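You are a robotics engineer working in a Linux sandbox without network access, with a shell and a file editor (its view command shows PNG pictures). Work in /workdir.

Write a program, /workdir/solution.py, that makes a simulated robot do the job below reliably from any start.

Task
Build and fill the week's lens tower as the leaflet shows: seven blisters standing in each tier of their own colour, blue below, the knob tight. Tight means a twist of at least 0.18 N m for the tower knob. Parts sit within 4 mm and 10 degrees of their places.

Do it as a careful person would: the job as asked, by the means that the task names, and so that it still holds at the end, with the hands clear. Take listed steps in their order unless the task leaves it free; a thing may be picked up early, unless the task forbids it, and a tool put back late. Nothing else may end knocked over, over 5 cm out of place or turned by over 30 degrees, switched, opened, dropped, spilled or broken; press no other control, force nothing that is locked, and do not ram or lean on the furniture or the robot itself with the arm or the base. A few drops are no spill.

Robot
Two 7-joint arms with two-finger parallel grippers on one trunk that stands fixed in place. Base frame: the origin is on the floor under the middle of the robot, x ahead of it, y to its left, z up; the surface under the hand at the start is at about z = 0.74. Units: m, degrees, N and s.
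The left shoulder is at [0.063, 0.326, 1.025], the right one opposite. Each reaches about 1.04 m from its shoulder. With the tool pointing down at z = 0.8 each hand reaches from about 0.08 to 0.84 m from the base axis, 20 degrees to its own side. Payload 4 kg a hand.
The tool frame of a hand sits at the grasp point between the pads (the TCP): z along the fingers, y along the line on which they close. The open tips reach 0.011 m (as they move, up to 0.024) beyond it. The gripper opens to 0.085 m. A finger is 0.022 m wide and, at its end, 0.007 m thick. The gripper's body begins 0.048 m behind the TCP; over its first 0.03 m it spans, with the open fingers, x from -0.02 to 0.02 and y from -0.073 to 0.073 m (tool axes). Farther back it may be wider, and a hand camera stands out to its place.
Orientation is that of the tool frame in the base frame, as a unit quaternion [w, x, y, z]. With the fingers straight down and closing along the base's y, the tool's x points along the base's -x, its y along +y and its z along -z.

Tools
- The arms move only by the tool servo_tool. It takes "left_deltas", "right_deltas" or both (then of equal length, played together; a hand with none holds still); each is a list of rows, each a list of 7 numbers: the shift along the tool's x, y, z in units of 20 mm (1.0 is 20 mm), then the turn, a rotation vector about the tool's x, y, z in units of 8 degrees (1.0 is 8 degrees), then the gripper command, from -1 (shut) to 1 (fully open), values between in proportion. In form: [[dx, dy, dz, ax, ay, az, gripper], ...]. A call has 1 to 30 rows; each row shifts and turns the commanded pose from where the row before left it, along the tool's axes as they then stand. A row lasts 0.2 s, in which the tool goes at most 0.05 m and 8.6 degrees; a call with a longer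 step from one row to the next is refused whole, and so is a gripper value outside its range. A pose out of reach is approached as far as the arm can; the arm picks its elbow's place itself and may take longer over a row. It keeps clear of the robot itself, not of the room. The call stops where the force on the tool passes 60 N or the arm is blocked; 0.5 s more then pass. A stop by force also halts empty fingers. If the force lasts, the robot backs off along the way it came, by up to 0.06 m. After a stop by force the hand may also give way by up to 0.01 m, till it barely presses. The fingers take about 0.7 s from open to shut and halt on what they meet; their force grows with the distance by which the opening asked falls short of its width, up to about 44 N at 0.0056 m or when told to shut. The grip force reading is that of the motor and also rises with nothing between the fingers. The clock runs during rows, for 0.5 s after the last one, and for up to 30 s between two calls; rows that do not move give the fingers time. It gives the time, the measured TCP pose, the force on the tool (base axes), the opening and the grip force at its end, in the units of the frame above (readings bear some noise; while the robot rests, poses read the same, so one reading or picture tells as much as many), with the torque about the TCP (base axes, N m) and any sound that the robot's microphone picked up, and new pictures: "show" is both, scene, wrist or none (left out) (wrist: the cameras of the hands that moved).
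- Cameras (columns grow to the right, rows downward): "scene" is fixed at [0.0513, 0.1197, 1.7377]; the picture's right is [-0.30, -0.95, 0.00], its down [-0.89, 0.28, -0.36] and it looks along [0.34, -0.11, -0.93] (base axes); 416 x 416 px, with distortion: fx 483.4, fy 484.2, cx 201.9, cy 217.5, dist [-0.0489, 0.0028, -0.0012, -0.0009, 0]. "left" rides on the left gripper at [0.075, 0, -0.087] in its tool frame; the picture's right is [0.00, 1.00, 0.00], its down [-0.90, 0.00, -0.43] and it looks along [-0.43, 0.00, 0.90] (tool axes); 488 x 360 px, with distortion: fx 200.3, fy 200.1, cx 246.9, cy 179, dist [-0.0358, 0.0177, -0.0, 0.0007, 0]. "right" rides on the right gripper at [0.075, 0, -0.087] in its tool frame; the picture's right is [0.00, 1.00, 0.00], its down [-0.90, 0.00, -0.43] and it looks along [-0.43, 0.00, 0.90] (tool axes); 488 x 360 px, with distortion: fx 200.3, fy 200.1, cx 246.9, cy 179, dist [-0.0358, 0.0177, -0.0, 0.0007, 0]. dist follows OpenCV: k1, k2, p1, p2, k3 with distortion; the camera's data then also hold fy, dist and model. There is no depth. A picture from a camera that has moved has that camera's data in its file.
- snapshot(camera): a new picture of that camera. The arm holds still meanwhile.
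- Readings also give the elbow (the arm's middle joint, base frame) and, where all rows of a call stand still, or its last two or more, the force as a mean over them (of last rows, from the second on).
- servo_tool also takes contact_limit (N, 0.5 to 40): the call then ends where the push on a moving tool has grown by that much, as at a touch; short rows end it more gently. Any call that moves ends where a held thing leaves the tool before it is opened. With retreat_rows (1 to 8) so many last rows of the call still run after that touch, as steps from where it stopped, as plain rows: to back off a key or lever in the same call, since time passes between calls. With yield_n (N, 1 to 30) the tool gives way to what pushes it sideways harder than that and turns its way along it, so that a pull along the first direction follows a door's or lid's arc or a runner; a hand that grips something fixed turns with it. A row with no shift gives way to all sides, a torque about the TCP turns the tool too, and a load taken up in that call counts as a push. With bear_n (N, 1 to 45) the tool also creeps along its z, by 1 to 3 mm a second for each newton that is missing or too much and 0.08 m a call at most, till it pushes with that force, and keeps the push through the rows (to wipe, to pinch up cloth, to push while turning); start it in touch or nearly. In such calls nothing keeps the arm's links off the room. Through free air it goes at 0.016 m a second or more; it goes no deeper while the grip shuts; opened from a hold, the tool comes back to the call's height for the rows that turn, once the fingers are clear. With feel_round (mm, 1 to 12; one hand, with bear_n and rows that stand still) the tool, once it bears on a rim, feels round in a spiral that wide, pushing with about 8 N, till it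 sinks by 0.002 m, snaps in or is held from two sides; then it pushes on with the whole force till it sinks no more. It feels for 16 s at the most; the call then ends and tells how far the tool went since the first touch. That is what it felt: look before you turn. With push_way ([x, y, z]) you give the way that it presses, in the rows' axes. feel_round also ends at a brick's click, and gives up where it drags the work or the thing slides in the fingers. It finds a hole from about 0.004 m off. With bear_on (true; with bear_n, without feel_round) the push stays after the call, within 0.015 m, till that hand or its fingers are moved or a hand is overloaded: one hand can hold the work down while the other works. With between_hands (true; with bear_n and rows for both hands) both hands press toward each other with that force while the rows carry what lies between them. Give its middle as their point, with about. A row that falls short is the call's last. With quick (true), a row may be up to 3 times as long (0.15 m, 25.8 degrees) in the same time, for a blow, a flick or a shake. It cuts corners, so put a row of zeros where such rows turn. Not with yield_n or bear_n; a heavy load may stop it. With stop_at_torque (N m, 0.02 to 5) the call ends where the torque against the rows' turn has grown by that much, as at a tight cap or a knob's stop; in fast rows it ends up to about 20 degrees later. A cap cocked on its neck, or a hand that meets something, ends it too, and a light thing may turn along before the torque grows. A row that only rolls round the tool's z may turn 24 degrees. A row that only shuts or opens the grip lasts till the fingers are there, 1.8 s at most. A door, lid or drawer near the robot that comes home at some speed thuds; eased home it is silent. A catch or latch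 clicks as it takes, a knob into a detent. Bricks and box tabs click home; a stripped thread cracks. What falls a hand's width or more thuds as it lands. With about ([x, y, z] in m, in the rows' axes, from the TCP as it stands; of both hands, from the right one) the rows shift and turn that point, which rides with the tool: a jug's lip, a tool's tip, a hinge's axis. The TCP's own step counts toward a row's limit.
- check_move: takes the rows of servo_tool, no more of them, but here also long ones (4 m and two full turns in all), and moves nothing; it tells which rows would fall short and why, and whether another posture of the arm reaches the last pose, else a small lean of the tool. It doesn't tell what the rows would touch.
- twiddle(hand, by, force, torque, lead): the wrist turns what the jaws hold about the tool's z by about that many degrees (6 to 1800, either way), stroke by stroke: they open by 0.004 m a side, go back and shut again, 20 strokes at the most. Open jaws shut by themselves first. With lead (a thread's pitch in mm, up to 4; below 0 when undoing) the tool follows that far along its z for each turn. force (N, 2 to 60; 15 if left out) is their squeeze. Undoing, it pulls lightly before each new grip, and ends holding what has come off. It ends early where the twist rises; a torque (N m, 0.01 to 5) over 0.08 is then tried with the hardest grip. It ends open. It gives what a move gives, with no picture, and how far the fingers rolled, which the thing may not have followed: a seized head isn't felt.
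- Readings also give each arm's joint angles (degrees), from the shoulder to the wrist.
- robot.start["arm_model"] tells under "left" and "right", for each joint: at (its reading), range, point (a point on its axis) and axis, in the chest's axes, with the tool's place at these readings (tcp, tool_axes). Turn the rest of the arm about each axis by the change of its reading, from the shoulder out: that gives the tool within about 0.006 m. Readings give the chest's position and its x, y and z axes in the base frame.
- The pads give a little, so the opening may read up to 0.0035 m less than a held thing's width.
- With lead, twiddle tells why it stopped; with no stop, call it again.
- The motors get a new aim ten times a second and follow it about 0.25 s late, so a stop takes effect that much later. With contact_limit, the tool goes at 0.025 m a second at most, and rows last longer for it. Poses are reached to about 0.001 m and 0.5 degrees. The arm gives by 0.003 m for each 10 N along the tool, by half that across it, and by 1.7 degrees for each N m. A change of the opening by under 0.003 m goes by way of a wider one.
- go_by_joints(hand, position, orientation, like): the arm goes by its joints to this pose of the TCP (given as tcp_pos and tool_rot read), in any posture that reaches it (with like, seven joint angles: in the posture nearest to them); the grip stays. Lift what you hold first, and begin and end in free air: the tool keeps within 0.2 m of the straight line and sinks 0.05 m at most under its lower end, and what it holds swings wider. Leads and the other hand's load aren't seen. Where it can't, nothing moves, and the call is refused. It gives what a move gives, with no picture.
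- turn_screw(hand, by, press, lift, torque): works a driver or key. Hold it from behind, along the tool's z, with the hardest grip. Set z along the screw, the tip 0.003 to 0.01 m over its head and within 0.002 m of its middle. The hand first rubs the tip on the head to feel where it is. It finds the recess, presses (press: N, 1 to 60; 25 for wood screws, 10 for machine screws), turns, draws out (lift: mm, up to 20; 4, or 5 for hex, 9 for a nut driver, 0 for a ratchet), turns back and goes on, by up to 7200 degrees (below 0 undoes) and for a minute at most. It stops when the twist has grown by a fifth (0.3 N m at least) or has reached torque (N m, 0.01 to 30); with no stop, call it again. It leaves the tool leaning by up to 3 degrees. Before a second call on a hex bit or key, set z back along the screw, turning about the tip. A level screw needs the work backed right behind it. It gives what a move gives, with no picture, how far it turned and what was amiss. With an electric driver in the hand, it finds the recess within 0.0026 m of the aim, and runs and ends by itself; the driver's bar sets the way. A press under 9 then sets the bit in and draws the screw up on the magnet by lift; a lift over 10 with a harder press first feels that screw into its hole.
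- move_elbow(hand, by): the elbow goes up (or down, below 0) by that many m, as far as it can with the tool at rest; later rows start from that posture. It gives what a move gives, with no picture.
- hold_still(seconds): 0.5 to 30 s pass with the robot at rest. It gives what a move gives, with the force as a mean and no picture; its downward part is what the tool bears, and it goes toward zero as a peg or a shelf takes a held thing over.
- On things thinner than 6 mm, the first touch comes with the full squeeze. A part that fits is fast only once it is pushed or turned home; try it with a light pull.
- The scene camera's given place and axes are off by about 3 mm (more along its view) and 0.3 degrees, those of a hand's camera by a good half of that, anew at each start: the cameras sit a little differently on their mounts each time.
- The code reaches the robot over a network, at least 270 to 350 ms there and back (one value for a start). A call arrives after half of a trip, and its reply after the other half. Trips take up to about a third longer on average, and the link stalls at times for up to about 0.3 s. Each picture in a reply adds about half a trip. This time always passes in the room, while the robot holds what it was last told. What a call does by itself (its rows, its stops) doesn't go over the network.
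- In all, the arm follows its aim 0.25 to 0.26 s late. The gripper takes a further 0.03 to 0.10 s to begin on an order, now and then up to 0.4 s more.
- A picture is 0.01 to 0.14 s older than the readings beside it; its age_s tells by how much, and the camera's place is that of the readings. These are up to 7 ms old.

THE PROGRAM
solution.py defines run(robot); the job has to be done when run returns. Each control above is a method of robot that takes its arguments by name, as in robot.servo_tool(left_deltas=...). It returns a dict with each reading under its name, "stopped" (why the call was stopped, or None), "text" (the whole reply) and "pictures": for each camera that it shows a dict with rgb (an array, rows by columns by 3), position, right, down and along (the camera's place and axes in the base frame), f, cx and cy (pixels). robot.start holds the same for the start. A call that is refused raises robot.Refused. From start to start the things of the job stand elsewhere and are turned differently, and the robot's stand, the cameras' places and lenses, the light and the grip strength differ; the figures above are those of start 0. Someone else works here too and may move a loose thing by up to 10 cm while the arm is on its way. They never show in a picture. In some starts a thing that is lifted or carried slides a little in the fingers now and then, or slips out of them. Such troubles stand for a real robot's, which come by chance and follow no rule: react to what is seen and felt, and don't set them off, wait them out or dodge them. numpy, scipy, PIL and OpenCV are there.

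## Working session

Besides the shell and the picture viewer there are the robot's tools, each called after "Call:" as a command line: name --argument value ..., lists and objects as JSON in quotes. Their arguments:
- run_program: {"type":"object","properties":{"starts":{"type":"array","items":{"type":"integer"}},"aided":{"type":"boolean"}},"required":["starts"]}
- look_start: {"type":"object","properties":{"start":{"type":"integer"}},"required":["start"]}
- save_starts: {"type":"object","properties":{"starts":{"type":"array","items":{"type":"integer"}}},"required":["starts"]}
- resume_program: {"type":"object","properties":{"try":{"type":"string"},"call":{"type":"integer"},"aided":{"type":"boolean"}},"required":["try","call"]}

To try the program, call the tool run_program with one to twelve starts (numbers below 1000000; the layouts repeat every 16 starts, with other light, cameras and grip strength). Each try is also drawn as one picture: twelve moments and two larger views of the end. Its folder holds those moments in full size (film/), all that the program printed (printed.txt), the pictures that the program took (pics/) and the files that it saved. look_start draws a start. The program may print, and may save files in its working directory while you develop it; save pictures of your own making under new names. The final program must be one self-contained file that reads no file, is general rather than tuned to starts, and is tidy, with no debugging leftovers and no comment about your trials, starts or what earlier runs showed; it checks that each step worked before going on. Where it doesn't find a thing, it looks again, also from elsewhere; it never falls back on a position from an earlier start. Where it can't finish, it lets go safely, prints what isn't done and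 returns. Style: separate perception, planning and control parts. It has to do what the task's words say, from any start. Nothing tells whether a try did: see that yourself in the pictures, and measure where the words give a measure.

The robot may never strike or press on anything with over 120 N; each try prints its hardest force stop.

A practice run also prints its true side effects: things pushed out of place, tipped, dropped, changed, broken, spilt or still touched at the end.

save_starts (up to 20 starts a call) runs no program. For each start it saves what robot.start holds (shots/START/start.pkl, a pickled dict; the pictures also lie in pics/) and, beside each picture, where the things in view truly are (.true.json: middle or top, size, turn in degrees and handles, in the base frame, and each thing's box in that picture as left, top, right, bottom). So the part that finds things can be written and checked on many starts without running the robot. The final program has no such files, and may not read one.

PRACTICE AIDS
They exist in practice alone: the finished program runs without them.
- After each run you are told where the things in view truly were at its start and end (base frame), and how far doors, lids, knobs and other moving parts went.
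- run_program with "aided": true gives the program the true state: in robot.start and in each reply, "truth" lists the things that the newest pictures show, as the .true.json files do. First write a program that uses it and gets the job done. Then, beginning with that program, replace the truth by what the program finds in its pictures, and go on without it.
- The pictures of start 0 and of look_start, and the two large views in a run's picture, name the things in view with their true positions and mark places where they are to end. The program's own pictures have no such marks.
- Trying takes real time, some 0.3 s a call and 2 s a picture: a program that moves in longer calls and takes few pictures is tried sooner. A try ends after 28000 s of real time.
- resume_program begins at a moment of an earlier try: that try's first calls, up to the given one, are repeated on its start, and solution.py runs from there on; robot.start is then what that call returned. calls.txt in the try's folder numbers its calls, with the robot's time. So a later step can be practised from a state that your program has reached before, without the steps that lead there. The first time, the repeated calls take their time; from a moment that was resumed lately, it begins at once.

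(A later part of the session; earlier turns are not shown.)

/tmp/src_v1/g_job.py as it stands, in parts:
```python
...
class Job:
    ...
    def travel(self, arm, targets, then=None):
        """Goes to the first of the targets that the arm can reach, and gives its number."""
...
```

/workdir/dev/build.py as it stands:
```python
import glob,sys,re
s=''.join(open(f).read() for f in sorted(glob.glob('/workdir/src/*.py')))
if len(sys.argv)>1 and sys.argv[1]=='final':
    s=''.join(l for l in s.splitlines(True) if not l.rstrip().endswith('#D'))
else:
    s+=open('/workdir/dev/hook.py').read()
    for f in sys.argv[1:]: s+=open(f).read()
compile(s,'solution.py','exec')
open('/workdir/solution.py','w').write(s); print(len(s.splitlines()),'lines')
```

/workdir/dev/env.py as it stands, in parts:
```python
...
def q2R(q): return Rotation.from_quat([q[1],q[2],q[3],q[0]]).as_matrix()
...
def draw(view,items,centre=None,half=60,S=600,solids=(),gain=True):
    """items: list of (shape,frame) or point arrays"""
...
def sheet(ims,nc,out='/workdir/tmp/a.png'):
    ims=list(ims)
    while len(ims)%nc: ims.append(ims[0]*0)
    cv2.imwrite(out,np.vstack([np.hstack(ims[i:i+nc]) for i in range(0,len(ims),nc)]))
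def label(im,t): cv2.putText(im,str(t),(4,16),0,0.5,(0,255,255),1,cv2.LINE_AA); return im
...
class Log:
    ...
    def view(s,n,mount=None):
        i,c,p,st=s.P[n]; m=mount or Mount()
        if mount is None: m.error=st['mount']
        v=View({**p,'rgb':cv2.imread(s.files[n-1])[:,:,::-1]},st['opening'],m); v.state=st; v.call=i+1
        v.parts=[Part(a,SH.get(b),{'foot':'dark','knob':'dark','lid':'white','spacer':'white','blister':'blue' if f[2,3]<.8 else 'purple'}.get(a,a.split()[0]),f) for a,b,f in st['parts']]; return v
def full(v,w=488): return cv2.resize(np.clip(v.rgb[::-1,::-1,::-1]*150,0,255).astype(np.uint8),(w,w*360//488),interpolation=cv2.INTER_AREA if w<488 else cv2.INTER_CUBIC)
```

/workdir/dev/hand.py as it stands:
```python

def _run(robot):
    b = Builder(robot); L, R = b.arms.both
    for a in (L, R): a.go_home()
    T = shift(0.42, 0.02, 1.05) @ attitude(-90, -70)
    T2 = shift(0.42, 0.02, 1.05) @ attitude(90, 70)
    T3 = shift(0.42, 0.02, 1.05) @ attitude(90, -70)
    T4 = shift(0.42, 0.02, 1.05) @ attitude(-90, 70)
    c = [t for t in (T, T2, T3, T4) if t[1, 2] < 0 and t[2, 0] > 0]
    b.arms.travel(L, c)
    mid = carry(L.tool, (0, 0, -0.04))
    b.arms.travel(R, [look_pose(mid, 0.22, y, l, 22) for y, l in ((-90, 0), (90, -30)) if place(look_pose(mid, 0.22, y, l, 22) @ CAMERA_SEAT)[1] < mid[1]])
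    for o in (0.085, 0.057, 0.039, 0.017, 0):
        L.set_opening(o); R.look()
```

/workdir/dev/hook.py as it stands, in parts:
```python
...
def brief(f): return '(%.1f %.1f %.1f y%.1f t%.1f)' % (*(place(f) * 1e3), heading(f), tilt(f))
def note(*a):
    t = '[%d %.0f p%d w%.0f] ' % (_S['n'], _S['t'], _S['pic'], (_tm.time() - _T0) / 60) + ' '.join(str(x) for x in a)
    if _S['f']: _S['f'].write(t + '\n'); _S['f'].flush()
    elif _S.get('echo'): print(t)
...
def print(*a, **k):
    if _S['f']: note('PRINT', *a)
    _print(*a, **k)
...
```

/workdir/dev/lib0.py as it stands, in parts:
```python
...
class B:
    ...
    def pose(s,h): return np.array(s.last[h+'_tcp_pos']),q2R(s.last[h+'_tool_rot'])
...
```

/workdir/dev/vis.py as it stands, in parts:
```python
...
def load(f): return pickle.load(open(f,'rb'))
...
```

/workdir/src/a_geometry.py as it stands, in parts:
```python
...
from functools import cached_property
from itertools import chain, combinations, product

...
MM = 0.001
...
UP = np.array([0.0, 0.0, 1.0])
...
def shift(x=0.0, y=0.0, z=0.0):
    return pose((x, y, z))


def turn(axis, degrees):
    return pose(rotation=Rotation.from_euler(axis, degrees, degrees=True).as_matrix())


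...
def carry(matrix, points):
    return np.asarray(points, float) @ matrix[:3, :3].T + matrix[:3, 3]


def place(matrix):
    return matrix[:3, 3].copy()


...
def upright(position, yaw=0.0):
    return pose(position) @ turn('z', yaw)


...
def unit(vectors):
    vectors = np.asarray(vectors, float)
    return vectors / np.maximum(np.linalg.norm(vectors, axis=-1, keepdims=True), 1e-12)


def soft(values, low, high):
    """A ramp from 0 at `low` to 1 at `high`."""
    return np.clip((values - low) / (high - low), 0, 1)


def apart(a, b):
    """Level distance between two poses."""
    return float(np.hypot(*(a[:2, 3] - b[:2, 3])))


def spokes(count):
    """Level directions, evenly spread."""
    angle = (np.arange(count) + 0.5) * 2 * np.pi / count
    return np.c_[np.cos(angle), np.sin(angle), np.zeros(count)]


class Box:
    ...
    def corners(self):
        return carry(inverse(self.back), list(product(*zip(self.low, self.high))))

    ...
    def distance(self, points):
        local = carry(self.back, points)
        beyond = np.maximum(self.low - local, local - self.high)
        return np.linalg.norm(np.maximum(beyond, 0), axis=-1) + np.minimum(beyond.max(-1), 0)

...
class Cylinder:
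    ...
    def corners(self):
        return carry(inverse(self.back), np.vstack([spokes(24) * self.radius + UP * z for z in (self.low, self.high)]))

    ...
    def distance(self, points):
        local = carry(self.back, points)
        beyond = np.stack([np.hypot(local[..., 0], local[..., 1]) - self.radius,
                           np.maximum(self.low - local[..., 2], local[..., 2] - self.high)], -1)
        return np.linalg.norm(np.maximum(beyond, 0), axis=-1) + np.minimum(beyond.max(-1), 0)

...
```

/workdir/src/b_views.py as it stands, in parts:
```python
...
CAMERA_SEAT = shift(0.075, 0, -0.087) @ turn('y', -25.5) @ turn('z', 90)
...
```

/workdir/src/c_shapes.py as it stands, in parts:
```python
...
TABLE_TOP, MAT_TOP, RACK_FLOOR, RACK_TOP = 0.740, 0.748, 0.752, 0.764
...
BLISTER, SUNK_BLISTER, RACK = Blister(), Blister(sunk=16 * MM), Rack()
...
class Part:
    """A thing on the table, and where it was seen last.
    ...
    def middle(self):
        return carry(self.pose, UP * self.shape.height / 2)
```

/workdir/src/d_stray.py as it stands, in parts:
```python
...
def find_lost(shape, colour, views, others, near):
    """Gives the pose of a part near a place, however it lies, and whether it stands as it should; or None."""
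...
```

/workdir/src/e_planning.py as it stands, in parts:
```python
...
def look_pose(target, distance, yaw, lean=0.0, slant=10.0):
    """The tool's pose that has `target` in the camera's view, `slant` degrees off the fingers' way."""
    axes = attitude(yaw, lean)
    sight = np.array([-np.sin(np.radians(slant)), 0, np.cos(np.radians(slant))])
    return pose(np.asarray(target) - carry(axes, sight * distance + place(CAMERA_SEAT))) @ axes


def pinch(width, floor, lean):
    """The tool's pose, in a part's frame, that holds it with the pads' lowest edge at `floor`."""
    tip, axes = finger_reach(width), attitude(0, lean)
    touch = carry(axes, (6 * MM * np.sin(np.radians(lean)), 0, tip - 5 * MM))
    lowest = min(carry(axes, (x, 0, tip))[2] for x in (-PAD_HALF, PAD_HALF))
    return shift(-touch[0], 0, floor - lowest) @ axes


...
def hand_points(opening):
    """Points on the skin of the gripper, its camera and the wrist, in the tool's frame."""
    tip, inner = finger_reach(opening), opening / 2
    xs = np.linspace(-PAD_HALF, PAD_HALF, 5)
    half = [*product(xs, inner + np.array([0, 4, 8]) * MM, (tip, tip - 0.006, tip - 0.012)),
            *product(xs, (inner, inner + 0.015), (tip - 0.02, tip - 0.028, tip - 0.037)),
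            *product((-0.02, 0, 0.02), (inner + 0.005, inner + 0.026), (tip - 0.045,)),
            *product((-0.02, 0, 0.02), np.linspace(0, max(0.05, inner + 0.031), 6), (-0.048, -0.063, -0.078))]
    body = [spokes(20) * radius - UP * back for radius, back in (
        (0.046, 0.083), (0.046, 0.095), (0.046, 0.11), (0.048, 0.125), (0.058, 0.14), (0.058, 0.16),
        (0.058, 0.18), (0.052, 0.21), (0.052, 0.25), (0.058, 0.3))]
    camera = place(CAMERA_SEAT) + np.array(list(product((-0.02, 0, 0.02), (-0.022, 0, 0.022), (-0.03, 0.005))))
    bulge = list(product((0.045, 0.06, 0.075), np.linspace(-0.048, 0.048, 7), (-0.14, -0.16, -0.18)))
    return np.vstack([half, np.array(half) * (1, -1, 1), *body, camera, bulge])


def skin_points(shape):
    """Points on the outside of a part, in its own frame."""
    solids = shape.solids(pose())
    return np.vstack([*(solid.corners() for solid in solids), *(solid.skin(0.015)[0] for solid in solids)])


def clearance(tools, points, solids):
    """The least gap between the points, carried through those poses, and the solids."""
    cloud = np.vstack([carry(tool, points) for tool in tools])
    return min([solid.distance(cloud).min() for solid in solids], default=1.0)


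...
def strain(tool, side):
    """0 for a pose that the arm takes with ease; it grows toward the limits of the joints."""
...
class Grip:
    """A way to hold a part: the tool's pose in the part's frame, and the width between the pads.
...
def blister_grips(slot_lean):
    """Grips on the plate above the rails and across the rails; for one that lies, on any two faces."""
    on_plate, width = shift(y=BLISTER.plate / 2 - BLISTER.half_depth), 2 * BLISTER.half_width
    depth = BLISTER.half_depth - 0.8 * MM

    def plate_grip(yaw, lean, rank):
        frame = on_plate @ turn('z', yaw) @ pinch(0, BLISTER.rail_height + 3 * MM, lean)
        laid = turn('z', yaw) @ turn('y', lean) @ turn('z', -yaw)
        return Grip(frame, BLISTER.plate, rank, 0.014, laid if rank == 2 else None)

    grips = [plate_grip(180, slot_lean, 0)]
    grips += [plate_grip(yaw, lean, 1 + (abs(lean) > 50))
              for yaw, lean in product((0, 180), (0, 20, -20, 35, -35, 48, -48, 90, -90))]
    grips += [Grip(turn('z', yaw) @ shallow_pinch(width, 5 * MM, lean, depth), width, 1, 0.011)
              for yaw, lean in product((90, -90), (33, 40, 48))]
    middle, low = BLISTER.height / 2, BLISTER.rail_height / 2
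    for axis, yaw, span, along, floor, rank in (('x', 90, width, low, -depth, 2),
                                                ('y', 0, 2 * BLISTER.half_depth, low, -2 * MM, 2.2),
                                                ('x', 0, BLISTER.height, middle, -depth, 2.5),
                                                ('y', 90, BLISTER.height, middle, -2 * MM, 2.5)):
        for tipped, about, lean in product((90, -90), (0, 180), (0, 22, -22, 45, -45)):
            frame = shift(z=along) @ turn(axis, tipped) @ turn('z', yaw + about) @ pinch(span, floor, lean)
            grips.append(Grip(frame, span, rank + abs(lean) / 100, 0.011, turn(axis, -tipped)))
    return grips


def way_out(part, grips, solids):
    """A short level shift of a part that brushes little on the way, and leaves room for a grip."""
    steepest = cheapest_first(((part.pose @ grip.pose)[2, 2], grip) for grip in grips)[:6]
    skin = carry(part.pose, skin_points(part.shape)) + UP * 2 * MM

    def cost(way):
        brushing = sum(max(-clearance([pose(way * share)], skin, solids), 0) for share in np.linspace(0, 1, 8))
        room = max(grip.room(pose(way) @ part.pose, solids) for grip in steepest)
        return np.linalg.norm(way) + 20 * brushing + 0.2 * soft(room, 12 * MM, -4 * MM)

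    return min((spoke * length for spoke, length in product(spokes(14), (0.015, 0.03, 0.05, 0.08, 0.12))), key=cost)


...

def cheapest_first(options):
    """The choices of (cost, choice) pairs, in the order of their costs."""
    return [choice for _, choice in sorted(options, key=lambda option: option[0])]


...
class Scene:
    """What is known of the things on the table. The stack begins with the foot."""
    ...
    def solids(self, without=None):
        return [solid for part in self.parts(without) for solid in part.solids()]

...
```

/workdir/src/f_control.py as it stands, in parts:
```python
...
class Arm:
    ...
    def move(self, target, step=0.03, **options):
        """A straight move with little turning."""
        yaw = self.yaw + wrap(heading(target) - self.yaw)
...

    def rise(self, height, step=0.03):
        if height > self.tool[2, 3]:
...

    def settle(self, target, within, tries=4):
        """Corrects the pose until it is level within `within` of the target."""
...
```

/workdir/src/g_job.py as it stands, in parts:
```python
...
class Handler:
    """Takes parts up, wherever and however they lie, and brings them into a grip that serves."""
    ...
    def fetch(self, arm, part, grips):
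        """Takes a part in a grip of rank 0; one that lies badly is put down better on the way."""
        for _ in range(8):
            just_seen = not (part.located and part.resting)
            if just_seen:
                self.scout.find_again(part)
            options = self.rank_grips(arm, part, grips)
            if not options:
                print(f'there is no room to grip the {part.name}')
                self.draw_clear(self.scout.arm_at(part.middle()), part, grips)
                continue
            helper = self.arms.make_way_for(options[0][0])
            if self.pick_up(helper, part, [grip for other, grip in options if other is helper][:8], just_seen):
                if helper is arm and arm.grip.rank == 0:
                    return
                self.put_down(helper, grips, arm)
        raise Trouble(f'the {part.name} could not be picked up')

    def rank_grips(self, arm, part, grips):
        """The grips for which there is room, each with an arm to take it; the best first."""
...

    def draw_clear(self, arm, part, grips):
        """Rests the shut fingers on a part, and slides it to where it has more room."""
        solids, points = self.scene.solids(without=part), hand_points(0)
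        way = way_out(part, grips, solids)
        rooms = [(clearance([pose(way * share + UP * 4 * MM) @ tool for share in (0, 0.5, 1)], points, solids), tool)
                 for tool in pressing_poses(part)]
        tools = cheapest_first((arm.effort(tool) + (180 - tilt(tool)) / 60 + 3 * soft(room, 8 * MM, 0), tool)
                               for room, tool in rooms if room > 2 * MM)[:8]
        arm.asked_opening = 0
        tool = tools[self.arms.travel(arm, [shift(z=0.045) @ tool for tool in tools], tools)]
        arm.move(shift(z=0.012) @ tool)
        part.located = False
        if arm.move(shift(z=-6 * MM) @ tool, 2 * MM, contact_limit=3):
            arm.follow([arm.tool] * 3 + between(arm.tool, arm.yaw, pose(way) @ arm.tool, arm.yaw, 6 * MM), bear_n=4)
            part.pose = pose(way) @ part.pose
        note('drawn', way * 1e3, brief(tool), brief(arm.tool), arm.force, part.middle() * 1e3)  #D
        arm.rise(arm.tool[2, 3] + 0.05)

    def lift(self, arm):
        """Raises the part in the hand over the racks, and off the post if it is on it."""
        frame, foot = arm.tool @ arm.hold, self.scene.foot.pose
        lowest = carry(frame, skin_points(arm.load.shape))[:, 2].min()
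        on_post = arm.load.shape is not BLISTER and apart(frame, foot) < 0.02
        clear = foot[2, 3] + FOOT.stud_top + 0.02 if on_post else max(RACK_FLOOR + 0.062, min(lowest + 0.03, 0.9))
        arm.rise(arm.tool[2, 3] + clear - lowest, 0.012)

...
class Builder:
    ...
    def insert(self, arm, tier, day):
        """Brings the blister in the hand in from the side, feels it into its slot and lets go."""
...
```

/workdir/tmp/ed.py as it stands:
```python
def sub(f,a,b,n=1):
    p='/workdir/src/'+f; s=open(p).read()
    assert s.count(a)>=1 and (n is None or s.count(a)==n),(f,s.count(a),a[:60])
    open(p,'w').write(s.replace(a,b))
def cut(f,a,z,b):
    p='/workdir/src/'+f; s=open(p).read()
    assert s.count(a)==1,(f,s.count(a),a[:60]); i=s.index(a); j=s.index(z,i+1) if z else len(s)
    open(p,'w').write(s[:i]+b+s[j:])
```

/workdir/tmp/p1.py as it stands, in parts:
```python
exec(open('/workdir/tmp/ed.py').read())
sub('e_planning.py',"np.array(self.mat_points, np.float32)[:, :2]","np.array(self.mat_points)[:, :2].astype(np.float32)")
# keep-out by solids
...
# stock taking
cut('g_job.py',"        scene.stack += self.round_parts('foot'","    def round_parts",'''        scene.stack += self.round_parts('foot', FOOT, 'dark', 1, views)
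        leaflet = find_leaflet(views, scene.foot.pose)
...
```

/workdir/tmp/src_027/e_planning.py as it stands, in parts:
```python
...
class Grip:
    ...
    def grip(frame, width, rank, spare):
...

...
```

```bash
cd /workdir; cat runs/033_start0/notes.txt | cut -c1-250 | head; python - <<'E'
import sys; sys.path.insert(0,'/workdir/dev')
from env import *
mid=np.array([0.42,0.058,1.064])
for y in (-90,90,0,180):
  for l in (-30,0,30):
    t=look_pose(mid,0.22,y,l,22); print(y,l,place(t)*1e3,place(t@CAMERA_SEAT)*1e3,carry(t,(0,0,-.31))*1e3,strain(t,-1))
E
```

```text
[6 18 p0 w0] Traceback (most recent call last):
  File "solution.py", line 2553, in run
    try: _run(_Proxy(robot))
         ~~~~^^^^^^^^^^^^^^^
  File "solution.py", line 2569, in _run
    b.arms.travel(R, [look_pose(mid, 0.22, y, l, 22) for y, l in ((-90, 0), (90, -30)) if place(look_pose(mid, 0.22, y, l, 22) @ CAMERA_SEAT)[1] < mid[1]])
    ~~~~~~~~~~~~~^^^^^^^^^^^^^^^^^^^^^^^^^^^^^^^^^^^^^^^^^^^^^^^^^^^^^^^^^^^^^^^^^^^^^^^^^^^^^^^^^^^^^^^^^^^^^^^^^^^^^^^^^^^^^^^^^^^^^^^^^^^^^^^^^^^^^^^^^^
  File "solution.py", line 1777, in travel
    raise Trouble(f'the {arm.name} arm finds no way')
<run_path>.Trouble: the right arm finds no way
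-90 -30 [ 420.      5.93 1169.01] [ 420.     27.38 1281.86] [ 420.   -149.07 1437.48] 0.0
-90 0 [ 420.     65.41 1180.98] [ 420.    140.41 1267.98] [ 420.     65.41 1490.98] 4.154181840694211
-90 30 [ 420.    122.91 1161.6 ] [ 420.    231.36 1199.45] [ 420.    277.91 1430.07] 6.0
90 -30 [ 420.    110.07 1169.01] [ 420.     88.62 1281.86] [ 420.    265.07 1437.48] 6.0
90 0 [ 420.     50.59 1180.98] [ 420.    -24.41 1267.98] [ 420.     50.59 1490.98] 3.4386499936596473
90 30 [ 420.     -6.91 1161.6 ] [ 420.   -115.36 1199.45] [ 420.   -161.91 1430.07] 0.0
0 -30 [ 472.07   58.   1169.01] [ 450.62   58.   1281.86] [ 627.07   58.   1437.48] 6.0
0 0 [ 412.59   58.   1180.98] [ 337.59   58.   1267.98] [ 412.59   58.   1490.98] 3.464799971279079
0 30 [ 355.09   58.   1161.6 ] [ 246.64   58.   1199.45] [ 200.09   58.   1430.07] 0.0
180 -30 [ 367.93   58.   1169.01] [ 389.38   58.   1281.86] [ 212.93   58.   1437.48] 0.0
180 0 [ 427.41   58.   1180.98] [ 502.41   58.   1267.98] [ 427.41   58.   1490.98] 4.1264796406694595
180 30 [ 484.91   58.   1161.6 ] [ 593.36   58.   1199.45] [ 639.91   58.   1430.07] 6.0
```

```bash
cd /workdir; sed -i 's/1\.05) @/1.02) @/; s/^    b.arms.travel(R, .*/    b.arms.travel(R, [shift(0, -0.2, 0) @ look_pose(mid, 0.27, -90, -30, 22)]); R.move(look_pose(mid, 0.27, -90, -30, 22))/' dev/hand.py; python dev/build.py dev/hand.py
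```

```text
2571 lines
```

Call:
run_program --starts '[0]' --aided true

```text
start 0: the program ran to its end; ended at 35 s after 19 calls; force stops 0; side effects: none; picture: runs/034_start0/film.png
truly, at the start (base frame, m): tower foot middle [0.471, 0.05, 0.829], turned -90.0 degrees; blue tier middle [0.494, 0.257, 0.765], turned -38.0 degrees; spacer ring middle [0.247, 0.346, 0.761], turned 165.0 degrees; blue lens blister middle [0.376, 0.165, 0.775], turned 0.0 degrees; blue lens blister middle [0.376, 0.217, 0.775], turned 0.0 degrees; blue lens blister middle [0.376, 0.269, 0.775], turned 0.0 degrees; blue lens blister middle [0.376, 0.321, 0.775], turned 0.0 degrees; blue lens blister middle [0.296, 0.191, 0.775], turned 0.0 degrees; blue lens blister middle [0.296, 0.243, 0.775], turned 0.0 degrees; blue lens blister middle [0.296, 0.295, 0.775], turned 0.0 degrees; purple tier middle [0.496, -0.118, 0.765], turned -90.0 degrees; spacer ring middle [0.314, -0.308, 0.753], turned -132.0 degrees; purple lens blister middle [0.376, -0.065, 0.775], turned -180.0 degrees; purple lens blister middle [0.376, -0.117, 0.775], turned -180.0 degrees; purple lens blister middle [0.376, -0.169, 0.775], turned -180.0 degrees; purple lens blister middle [0.376, -0.221, 0.775], turned -180.0 degrees
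truly, at the end (base frame, m): tower foot middle [0.471, 0.05, 0.829], turned -90.0 degrees; blue tier middle [0.494, 0.257, 0.765], turned -38.0 degrees; spacer ring middle [0.247, 0.346, 0.761], turned 165.0 degrees; blue lens blister middle [0.376, 0.165, 0.775], turned 0.0 degrees; blue lens blister middle [0.376, 0.217, 0.775], turned 0.0 degrees; blue lens blister middle [0.376, 0.269, 0.775], turned 0.0 degrees; blue lens blister middle [0.376, 0.321, 0.775], turned 0.0 degrees; blue lens blister middle [0.296, 0.191, 0.775], turned 0.0 degrees; blue lens blister middle [0.296, 0.243, 0.775], turned 0.0 degrees; blue lens blister middle [0.296, 0.295, 0.775], turned 0.0 degrees; purple tier middle [0.496, -0.118, 0.765], turned -90.0 degrees; spacer ring middle [0.314, -0.308, 0.753], turned -132.0 degrees; purple lens blister middle [0.376, -0.065, 0.775], turned -180.0 degrees; purple lens blister middle [0.376, -0.117, 0.775], turned -180.0 degrees; purple lens blister middle [0.376, -0.169, 0.775], turned -180.0 degrees; purple lens blister middle [0.376, -0.221, 0.775], turned -180.0 degrees
```

```bash
cd /workdir; cat > tmp/w2.py <<'E'
import sys; sys.path.insert(0,'/workdir/dev')
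from env import *
L=Log('034_start0'); ims=[]
for n,(i,c,p,st) in L.P.items():
    v=L.view(n); j=i
    while 'left_tcp_pos' not in L.L[j].get('reply',{}): j-=1
    r=L.L[j]['reply']; T=pose(r['left_tcp_pos'],q2R(r['left_tool_rot']))
    P=hand_points(r['left_opening']); P=P[P[:,2]>-0.1]
    ims.append(label(draw(v,[carry(T,P[np.abs(P[:,0])<1e-4]),carry(T,P[(P[:,0]>0.01)&(P[:,0]<0.021)])],carry(T,(0,0,-0.035)),68,600),r['left_opening']))
sheet([ims[i] for i in (0,2,3,4)],2)
E
python tmp/w2.py
```

```text
(no output)
```

View /workdir/tmp/a.png

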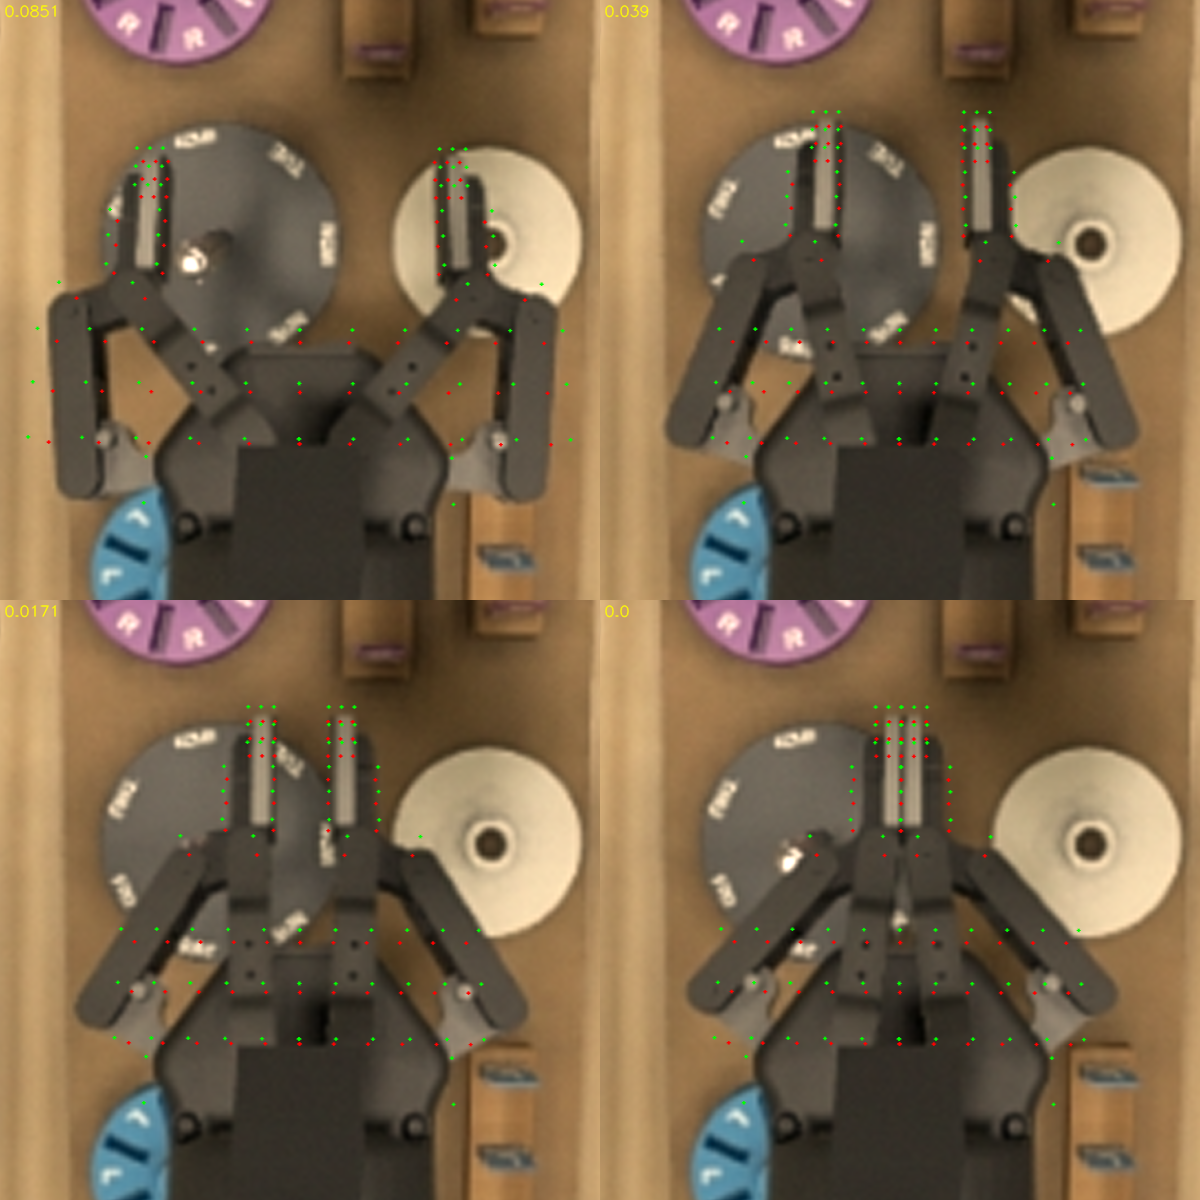

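```bash
cd /workdir; cp -r src tmp/src_034; python - <<'E'
import sys; sys.path.insert(0,'/workdir/tmp')
from ed import *
cut('e_planning.py',"    half = [*product(xs, inner + np.array([0, 4, 8])","    body = [spokes(20)",
'''    link = np.linspace((inner + 0.029, tip - 0.046), (0.061 + inner / 5, -0.063 - 0.6 * inner), 6)
    half = [*product(xs, inner + np.array([0, 4, 7.5]) * MM, (tip, tip - 0.005)),
            *product(xs, (inner, inner + 0.0125), tip - np.array([10, 18, 27, 37]) * MM),
            *product((-0.02, 0, 0.02), (inner + 0.005, inner + 0.017), (tip - 0.045,)),
            *product((-0.02, 0, 0.02), np.linspace(0, 0.04 + inner / 2, 5), (-0.048, -0.063, -0.078)),
            *((x, y, z) for x in (-0.016, 0, 0.016) for y, z in link)]
''')
E
python tmp/w2.py; python - <<'E'
import sys; sys.path.insert(0,'/workdir/dev')
from env import *
L=Log('032_start147')
v=L.view(84)
for c in (410,428,442,456,470,484,498,561,576,590):
    e=L.L[c-1]; r=e['reply']
    T=pose(r['left_tcp_pos'],q2R(r['left_tool_rot']))
    P=hand_points(r['left_opening']); W=carry(T,P)
    res=[]
    for q in v.parts:
        for s in q.solids():
            d=s.distance(W); res.append((d.min(),q.name,P[d.argmin()]*1e3))
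    res.sort(key=lambda a:a[0])
    print(c,*['    %.1f %s %s'%(a[0]*1e3,*a[1:]) for a in res[:2]])
E
```

```text
410     -0.4 blister [-16.    58.29 -54.12]     1.6 blue tier [-16.    48.4  -23.35]
428     0.4 blister [-16.    54.86 -43.79]     11.1 blister [-16.    51.53 -33.54]
442     -0.4 blister [ 16.   -58.18 -54.03]     1.7 blue tier [ 16.  -48.2 -23.3]
456     0.7 blister [-16.    54.92 -43.83]     11.1 blister [-16.    51.61 -33.57]
470     -0.8 blister [ 16.   -58.39 -54.22]     1.5 blue tier [ 16.  -48.6 -23.4]
484     1.1 rack [ 11.   -26.95  22.64]     1.2 blister [-16.    58.31 -54.15]
498     -1.0 blister [ 16.   -58.21 -54.05]     2.0 blue tier [ 16.   -48.25 -23.31]
561     1.9 blister [-16.    58.16 -54.01]     6.4 blue tier [-16.    48.15 -23.28]
576     2.1 blister [-16.    54.89 -43.81]     9.8 blue tier [-16.    48.25 -23.31]
590     0.6 blue tier [ 16.   -48.55 -23.39]     0.8 blister [ 16.   -58.37 -54.19]
```

View /workdir/tmp/a.png

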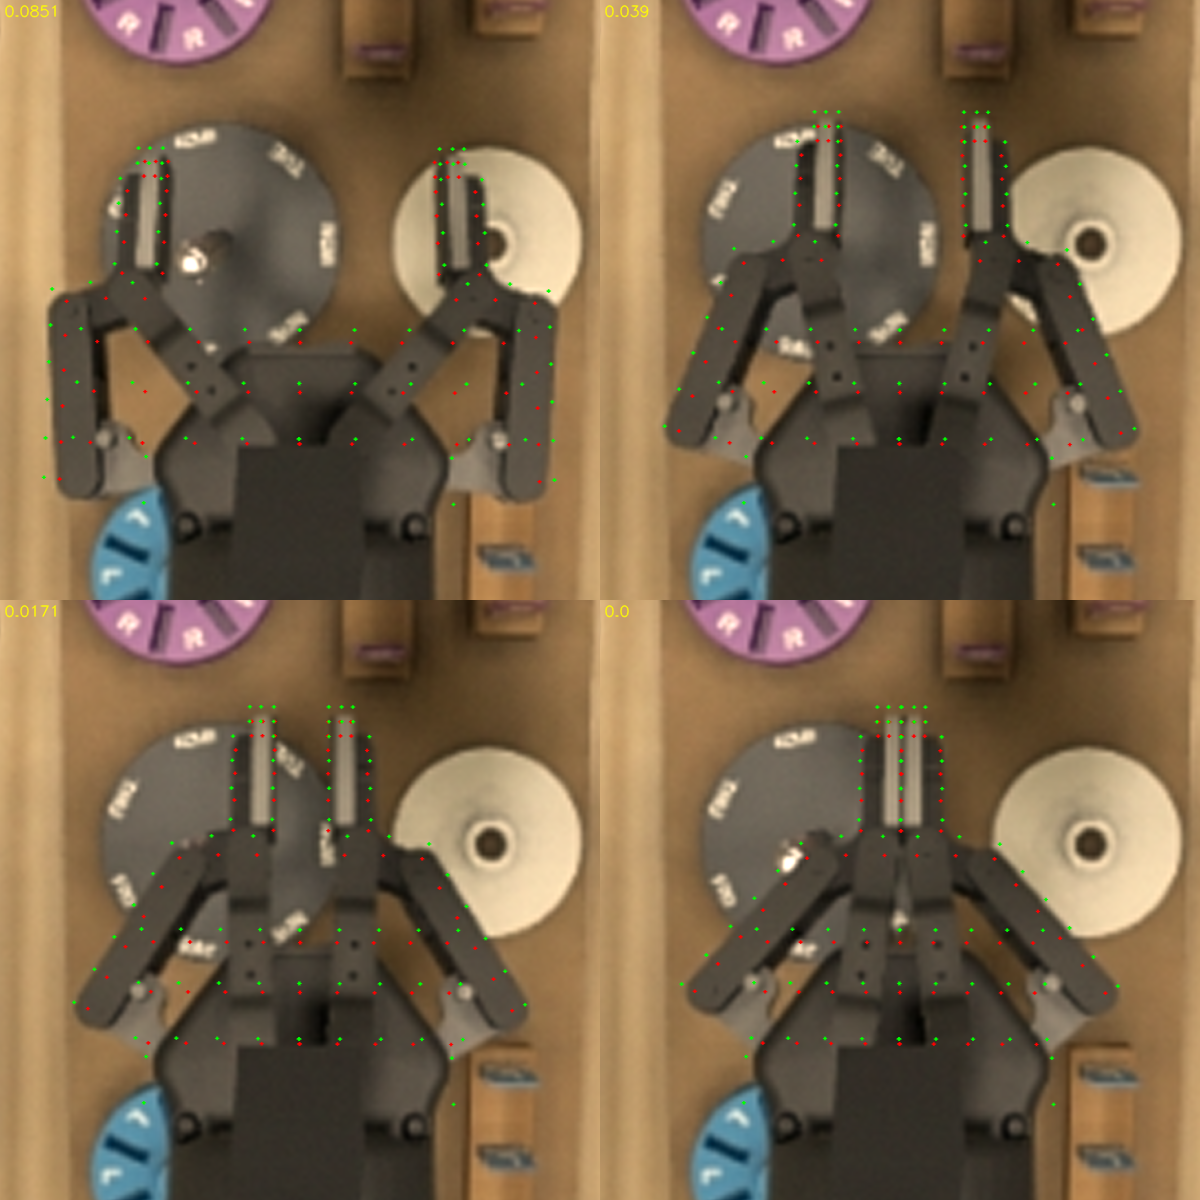

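```bash
cd /workdir; cat > tmp/mc.py <<'E'
import os; os.environ['OMP_NUM_THREADS']=os.environ['OPENBLAS_NUM_THREADS']='1'
import sys,time; sys.path.insert(0,'/workdir/dev')
import env; from env import *
env.note=lambda *a:None
from multiprocessing import Pool
class A:
    def __init__(s,side): s.side=side
    def effort(s,t): return strain(t,s.side)
def scene_of(run,n):
    sc=Scene(); sc.fixtures=Log(run).view(n).parts; return sc
SC=[scene_of('032_start144',40),scene_of('032_start147',84),scene_of('032_start200',95)]
G=blister_grips(0)
def case(i):
    r=np.random.default_rng(i); sc=SC[i%3]; S=sc.solids(); foot=[p for p in sc.fixtures if p.name=='foot'][0].pose
    kind=[0,1,0,1,0,1,2,3][(i//3)%8]
    rest=[turn('x',90),turn('x',-90),turn('y',90),turn('y',-90)][kind]; sk=skin_points(BLISTER)
    while True:
        xy=foot[:2,3]+r.uniform([-0.2,-0.25],[0.06,0.25])
        f=upright((*xy,0),r.uniform(0,360))@rest@shift(z=-0.023)
        pts=carry(f,sk); f=shift(z=MAT_TOP-pts[:,2].min())@f
        if 0.0<clearance([f],sk,S)<0.015: break
    return sc,Part('b',BLISTER,'purple',f),kind,foot
def options(sc,part):
    h=Handler(None,sc,None); h.arms=type("X",(),{"both":[A(1),A(-1)]}); return [g.rank for _,g in h.rank_grips(h.arms.both[0],part,G)]
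def one(i):
    sc,part,kind,foot=case(i); t0=time.time(); o=options(sc,part)
    return kind,(part.middle()[:2]-foot[:2,3])*1e3,o[0] if o else None,time.time()-t0,i
if __name__=='__main__':
    with Pool(2) as p: R=p.map(one,range(300))
    print(len(G),'grips; time',np.mean([r[3] for r in R]))
    for k in range(4):
        Q=[r for r in R if r[0]==k]; print(k,'none',sum(r[2] is None for r in Q),'of',len(Q), 'rank1',sum(r[2]==1 for r in Q))
    bad=[r[4] for r in R if r[2] is None]; print(bad); pickle.dump(bad,open('/workdir/tmp/bad.pkl','wb'))
    ims=[]
    for k,sc in enumerate(SC):
        im=np.full((520,900,3),255,np.uint8); foot=case(k)[3]
        def poly(s,col,th):
            c=(s.corners()[:,:2]-foot[:2,3])*1500; cv2.polylines(im,[cv2.convexHull(np.int32(np.c_[450-c[:,1],160-c[:,0]]))],True,col,th)
        for s in sc.solids(): poly(s,(0,0,0),1)
        for i in bad:
            if i%3==k:
                for s in case(i)[1].solids(): poly(s,tuple(int(x) for x in np.random.default_rng(i).integers(0,220,3)),2)
        ims.append(im)
    sheet(ims,1)
E
time python tmp/mc.py
```

```text
105 grips; time 0.31448766549428303
0 none 6 of 114 rank1 37
1 none 4 of 114 rank1 33
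2 none 1 of 36 rank1 3
3 none 0 of 36 rank1 8
[1, 37, 54, 82, 101, 145, 163, 201, 204, 225, 294]
real	0m49.208s
user	1m36.367s
sys	0m0.084s
```

View /workdir/tmp/a.png

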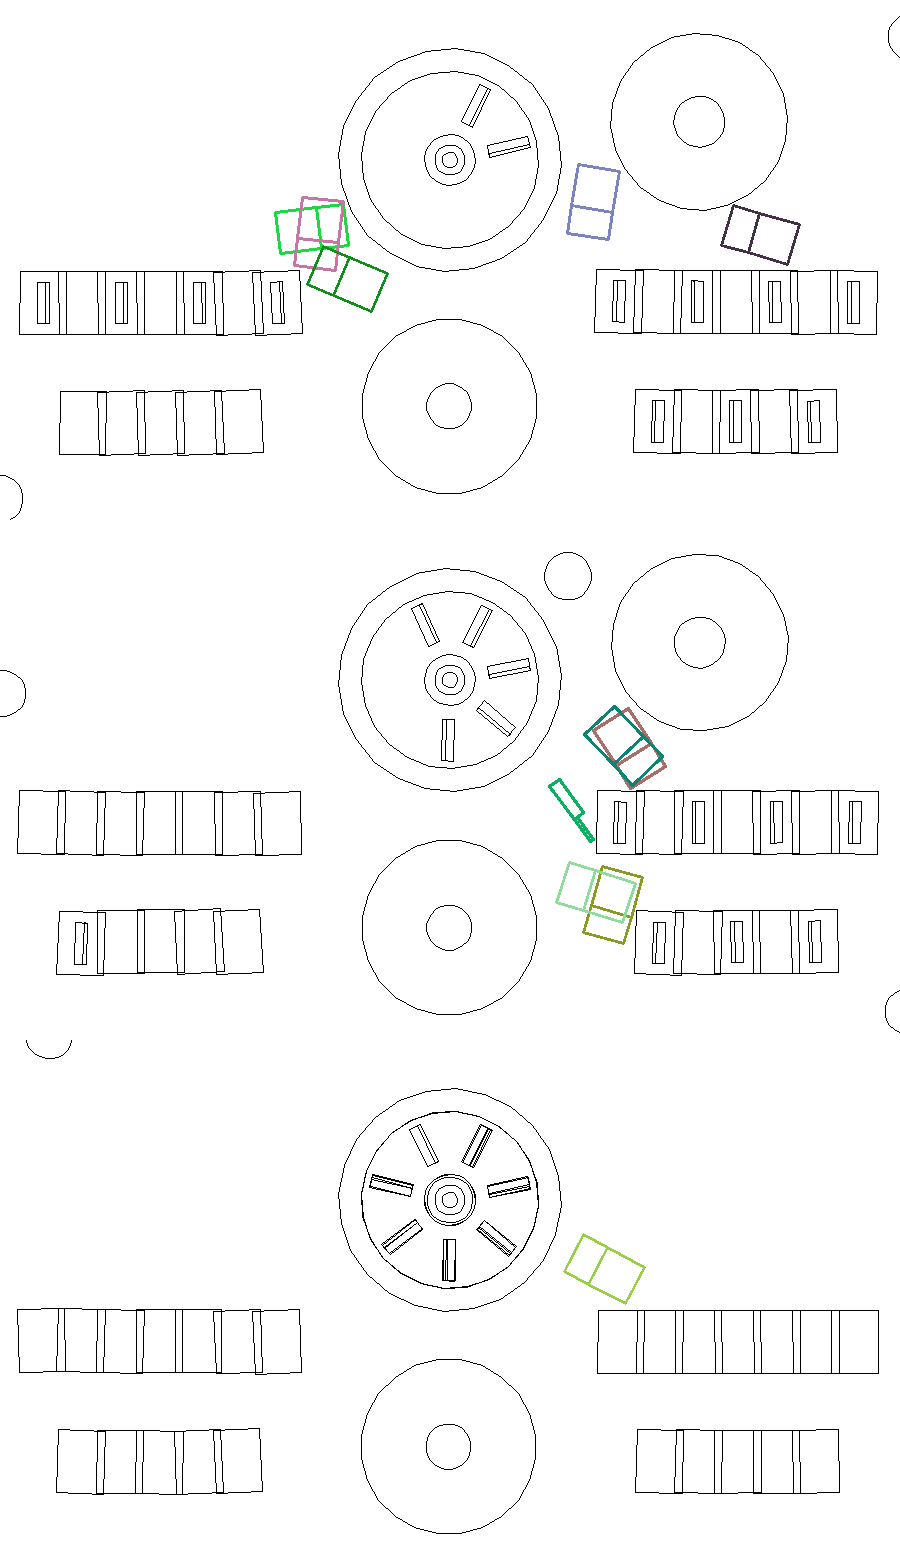

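```bash
cd /workdir; python - <<'E'
import sys; sys.path.insert(0,'/workdir/tmp')
from ed import *
sub('e_planning.py','''        for tipped, about, lean in product((90, -90), (0, 180), (0, 22, -22, 45, -45)):
            frame = shift(z=along) @ turn(axis, tipped) @ turn('z', yaw + about) @ pinch(span, floor, lean)
            grips.append(Grip(frame, span, rank + abs(lean) / 100, 0.011, turn(axis, -tipped)))
''','''        stances = [*product((0, 22, -22, 45, -45), [0]), *product((0, 22, -22), [0.011, -0.011] * (axis == 'x'))]
        for tipped, about, (lean, aside) in product((90, -90), (0, 180), stances):
            spot = shift(z=along) @ turn(axis, tipped) @ turn('z', yaw + about) @ shift(aside)
            grips.append(Grip(spot @ pinch(span, floor, lean), span, rank + abs(lean) / 100 + 0.4 * bool(aside),
                              0.011, turn(axis, -tipped)))
''')
cut('e_planning.py','def way_out(','def cheapest_first','''def ways_out(part, grips, solids):
    """Level shifts of a part, first the short ones that brush little and leave room for a grip."""
    steepest = cheapest_first(((part.pose @ grip.pose)[2, 2] + 0.05 * grip.rank, grip) for grip in grips)[:8]
    skin = carry(part.pose, skin_points(part.shape)) + UP * 2 * MM

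    def cost(way):
        brushing = sum(max(-clearance([pose(way * share)], skin, solids), 0) for share in np.linspace(0, 1, 8))
        room = max(grip.room(pose(way) @ part.pose, solids) for grip in steepest)
        return np.linalg.norm(way) + 5 * brushing + 0.2 * soft(room, 12 * MM, -4 * MM)

    return sorted((spoke * length for spoke, length in product(spokes(16), (0.015, 0.03, 0.05))), key=cost)


def pushing_poses(part, way):
    """Poses in which the shut fingers stand just behind a part, as low as it lies."""
    lowest = carry(part.pose, skin_points(part.shape))[:, 2].min()
    points, solids, tools = hand_points(0), part.solids(), []
    for lean, yaw in product((0, 15, -15), range(0, 360, 45)):
        tool = upright((*part.middle()[:2], lowest), np.degrees(np.arctan2(way[1], way[0])) + yaw) @ pinch(0, 0, lean)
        backed = (pose(-unit(way) * back) @ tool for back in np.arange(0.01, 0.2, 2 * MM))
        tools.append(next(tool for tool in backed if clearance([tool], points, solids) > 3 * MM))
    return tools


def plan_pushes(part, grips, solids):
    """Yields strokes of the shut fingers, each a first pose and a shift, that give a part more room."""
    points = hand_points(0)
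    for way in ways_out(part, grips, solids):
        rooms = [(clearance([pose(way * share + UP * 4 * MM) @ tool for share in np.linspace(0, 1, 5)], points, solids),
                  tool) for tool in pushing_poses(part, way)]
        for tool in cheapest_first((-min(room, 8 * MM) + 0.1 * tool[2, 2], tool) for room, tool in rooms
                                   if room > 2.5 * MM)[:4]:
            if all(apart(tool, other) > 8 * MM for other in part.missed_grips):
                yield tool, way


''')
cut('g_job.py','    def draw_clear(','    def lift(','''    def push_clear(self, arm, part, grips):
        """Slides a part, with the shut fingers, to where it has more room."""
        strokes = list(islice(plan_pushes(part, grips, self.scene.solids(without=part)), 12))
        arm.asked_opening = 0
        start, way = strokes[self.arms.travel(arm, [shift(z=0.045) @ start for start, _ in strokes],
                                              [pose(way) @ start for start, way in strokes])]
        part.missed_grips.append(start)
        part.located = False
        arm.settle(shift(z=0.04) @ start, 0.7 * MM)
        arm.move(shift(z=-4 * MM) @ start, 2.5 * MM, contact_limit=3)
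        note('push down', (place(arm.tool) - place(start)) * 1e3, arm.force)  #D
        if arm.tool[2, 3] < start[2, 3] + 4 * MM:
            arm.rise(arm.tool[2, 3] + MM)
            arm.move(pose(way + unit(way) * 4 * MM) @ arm.tool, 3 * MM, contact_limit=4)
            part.pose = pose(way) @ part.pose
        note('pushed', way * 1e3, brief(start), brief(arm.tool), arm.force, part.middle() * 1e3)  #D
        arm.rise(arm.tool[2, 3] + 0.05)

''')
sub('g_job.py','self.draw_clear(','self.push_clear(')
E
grep -n "^from itertools" src/*.py; sed -i 's/^from itertools import chain, combinations, product/from itertools import chain, combinations, islice, product/' src/a_geometry.py; cp tmp/bad.pkl tmp/bad0.pkl
cat > tmp/mc2.py <<'E'
import sys; sys.path.insert(0,'/workdir/tmp')
from mc import *
def two(i):
    sc,part,kind,foot=case(i); t0=time.time(); o=options(sc,part)
    S=list(islice(plan_pushes(part,G,sc.solids()),12)); t=time.time()-t0
    after=None
    if S:
        p2=Part('b',BLISTER,'purple',pose(S[0][1])@part.pose); after=options(sc,p2)[:1]
    return i,o[:1],len(S),S[:1],after,t
if __name__=='__main__':
    bad=pickle.load(open('/workdir/tmp/bad0.pkl','rb'))
    with Pool(2) as p: R=p.map(two,bad)
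    for r in R: print(r[0],'grip',r[1],'pushes',r[2],r[3] and (brief(r[3][0][0]),r[3][0][1]*1e3),'after',r[4],'%.1f s'%r[5])
    for run,n,f in (('032_start144',40,None),('032_start147',84,None)):
        L=Log(run); vs=[L.view(k) for k in range(n-2,n+1)]; sc=scene_of(run,n)
        f=find_lost(BLISTER,'blue',vs,vs[0].parts,np.array([373,-19,763] if n==40 else [382,72,763])*1e-3)[0]
        part=Part('b',BLISTER,'blue',f); print(run,options(sc,part)[:6],[(brief(a),b*1e3) for a,b in islice(plan_pushes(part,G,sc.solids()),1)])
E
time python tmp/mc2.py
```

```text
src/a_geometry.py:8:from itertools import chain, combinations, product
1 grip [] pushes 12 ('(418.0 -156.6 772.3 y168.8 t180.0)', array([ 5.85, 29.42,  0.  ])) after [2.4] 9.5 s
37 grip [] pushes 12 ('(285.6 -103.0 772.3 y-101.3 t180.0)', array([14.71, -2.93,  0.  ])) after [] 12.2 s
54 grip [] pushes 12 ('(413.3 -121.5 772.3 y11.2 t180.0)', array([  9.75, -49.04,   0.  ])) after [1] 8.6 s
82 grip [2.62] pushes 12 ('(337.3 -139.9 772.3 y-168.8 t180.0)', array([-5.85, 29.42,  0.  ])) after [1] 8.5 s
101 grip [2.62] pushes 12 ('(502.6 -27.1 774.3 y33.7 t165.0)', array([ 16.67, -24.94,   0.  ])) after [2.0] 8.5 s
145 grip [2.9] pushes 12 ('(419.6 -154.3 772.3 y168.8 t180.0)', array([ 2.93, 14.71,  0.  ])) after [2.22] 8.9 s
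163 grip [3.12] pushes 12 ('(352.4 -78.4 772.3 y-101.3 t180.0)', array([14.71, -2.93,  0.  ])) after [2.2] 13.8 s
201 grip [2.4] pushes 12 ('(395.1 134.4 772.3 y-78.8 t180.0)', array([29.42,  5.85,  0.  ])) after [2.0] 6.5 s
204 grip [] pushes 12 ('(402.5 107.3 772.3 y-33.8 t180.0)', array([16.67, 24.94,  0.  ])) after [2.62] 6.1 s
225 grip [2.9] pushes 12 ('(422.5 -77.3 772.3 y146.2 t180.0)', array([ 8.33, 12.47,  0.  ])) after [2.5] 14.5 s
294 grip [2.9] pushes 12 ('(371.9 87.9 774.3 y-123.8 t165.0)', array([16.67, 24.94,  0.  ])) after [2.5] 7.7 s
032_start144 [2.4, 2.4, 2.62, 3.12, 2.4, 2.9] [('(335.9 -26.4 772.6 y146.2 t180.0)', array([14.71,  2.93,  0.  ]))]
032_start147 [2.62, 2.62, 2.4, 2.4, 2.62, 2.62] [('(418.1 78.0 774.0 y-33.8 t180.0)', array([-14.71,  -2.93,   0.  ]))]
real	1m12.401s
user	2m4.034s
sys	0m0.340s
```

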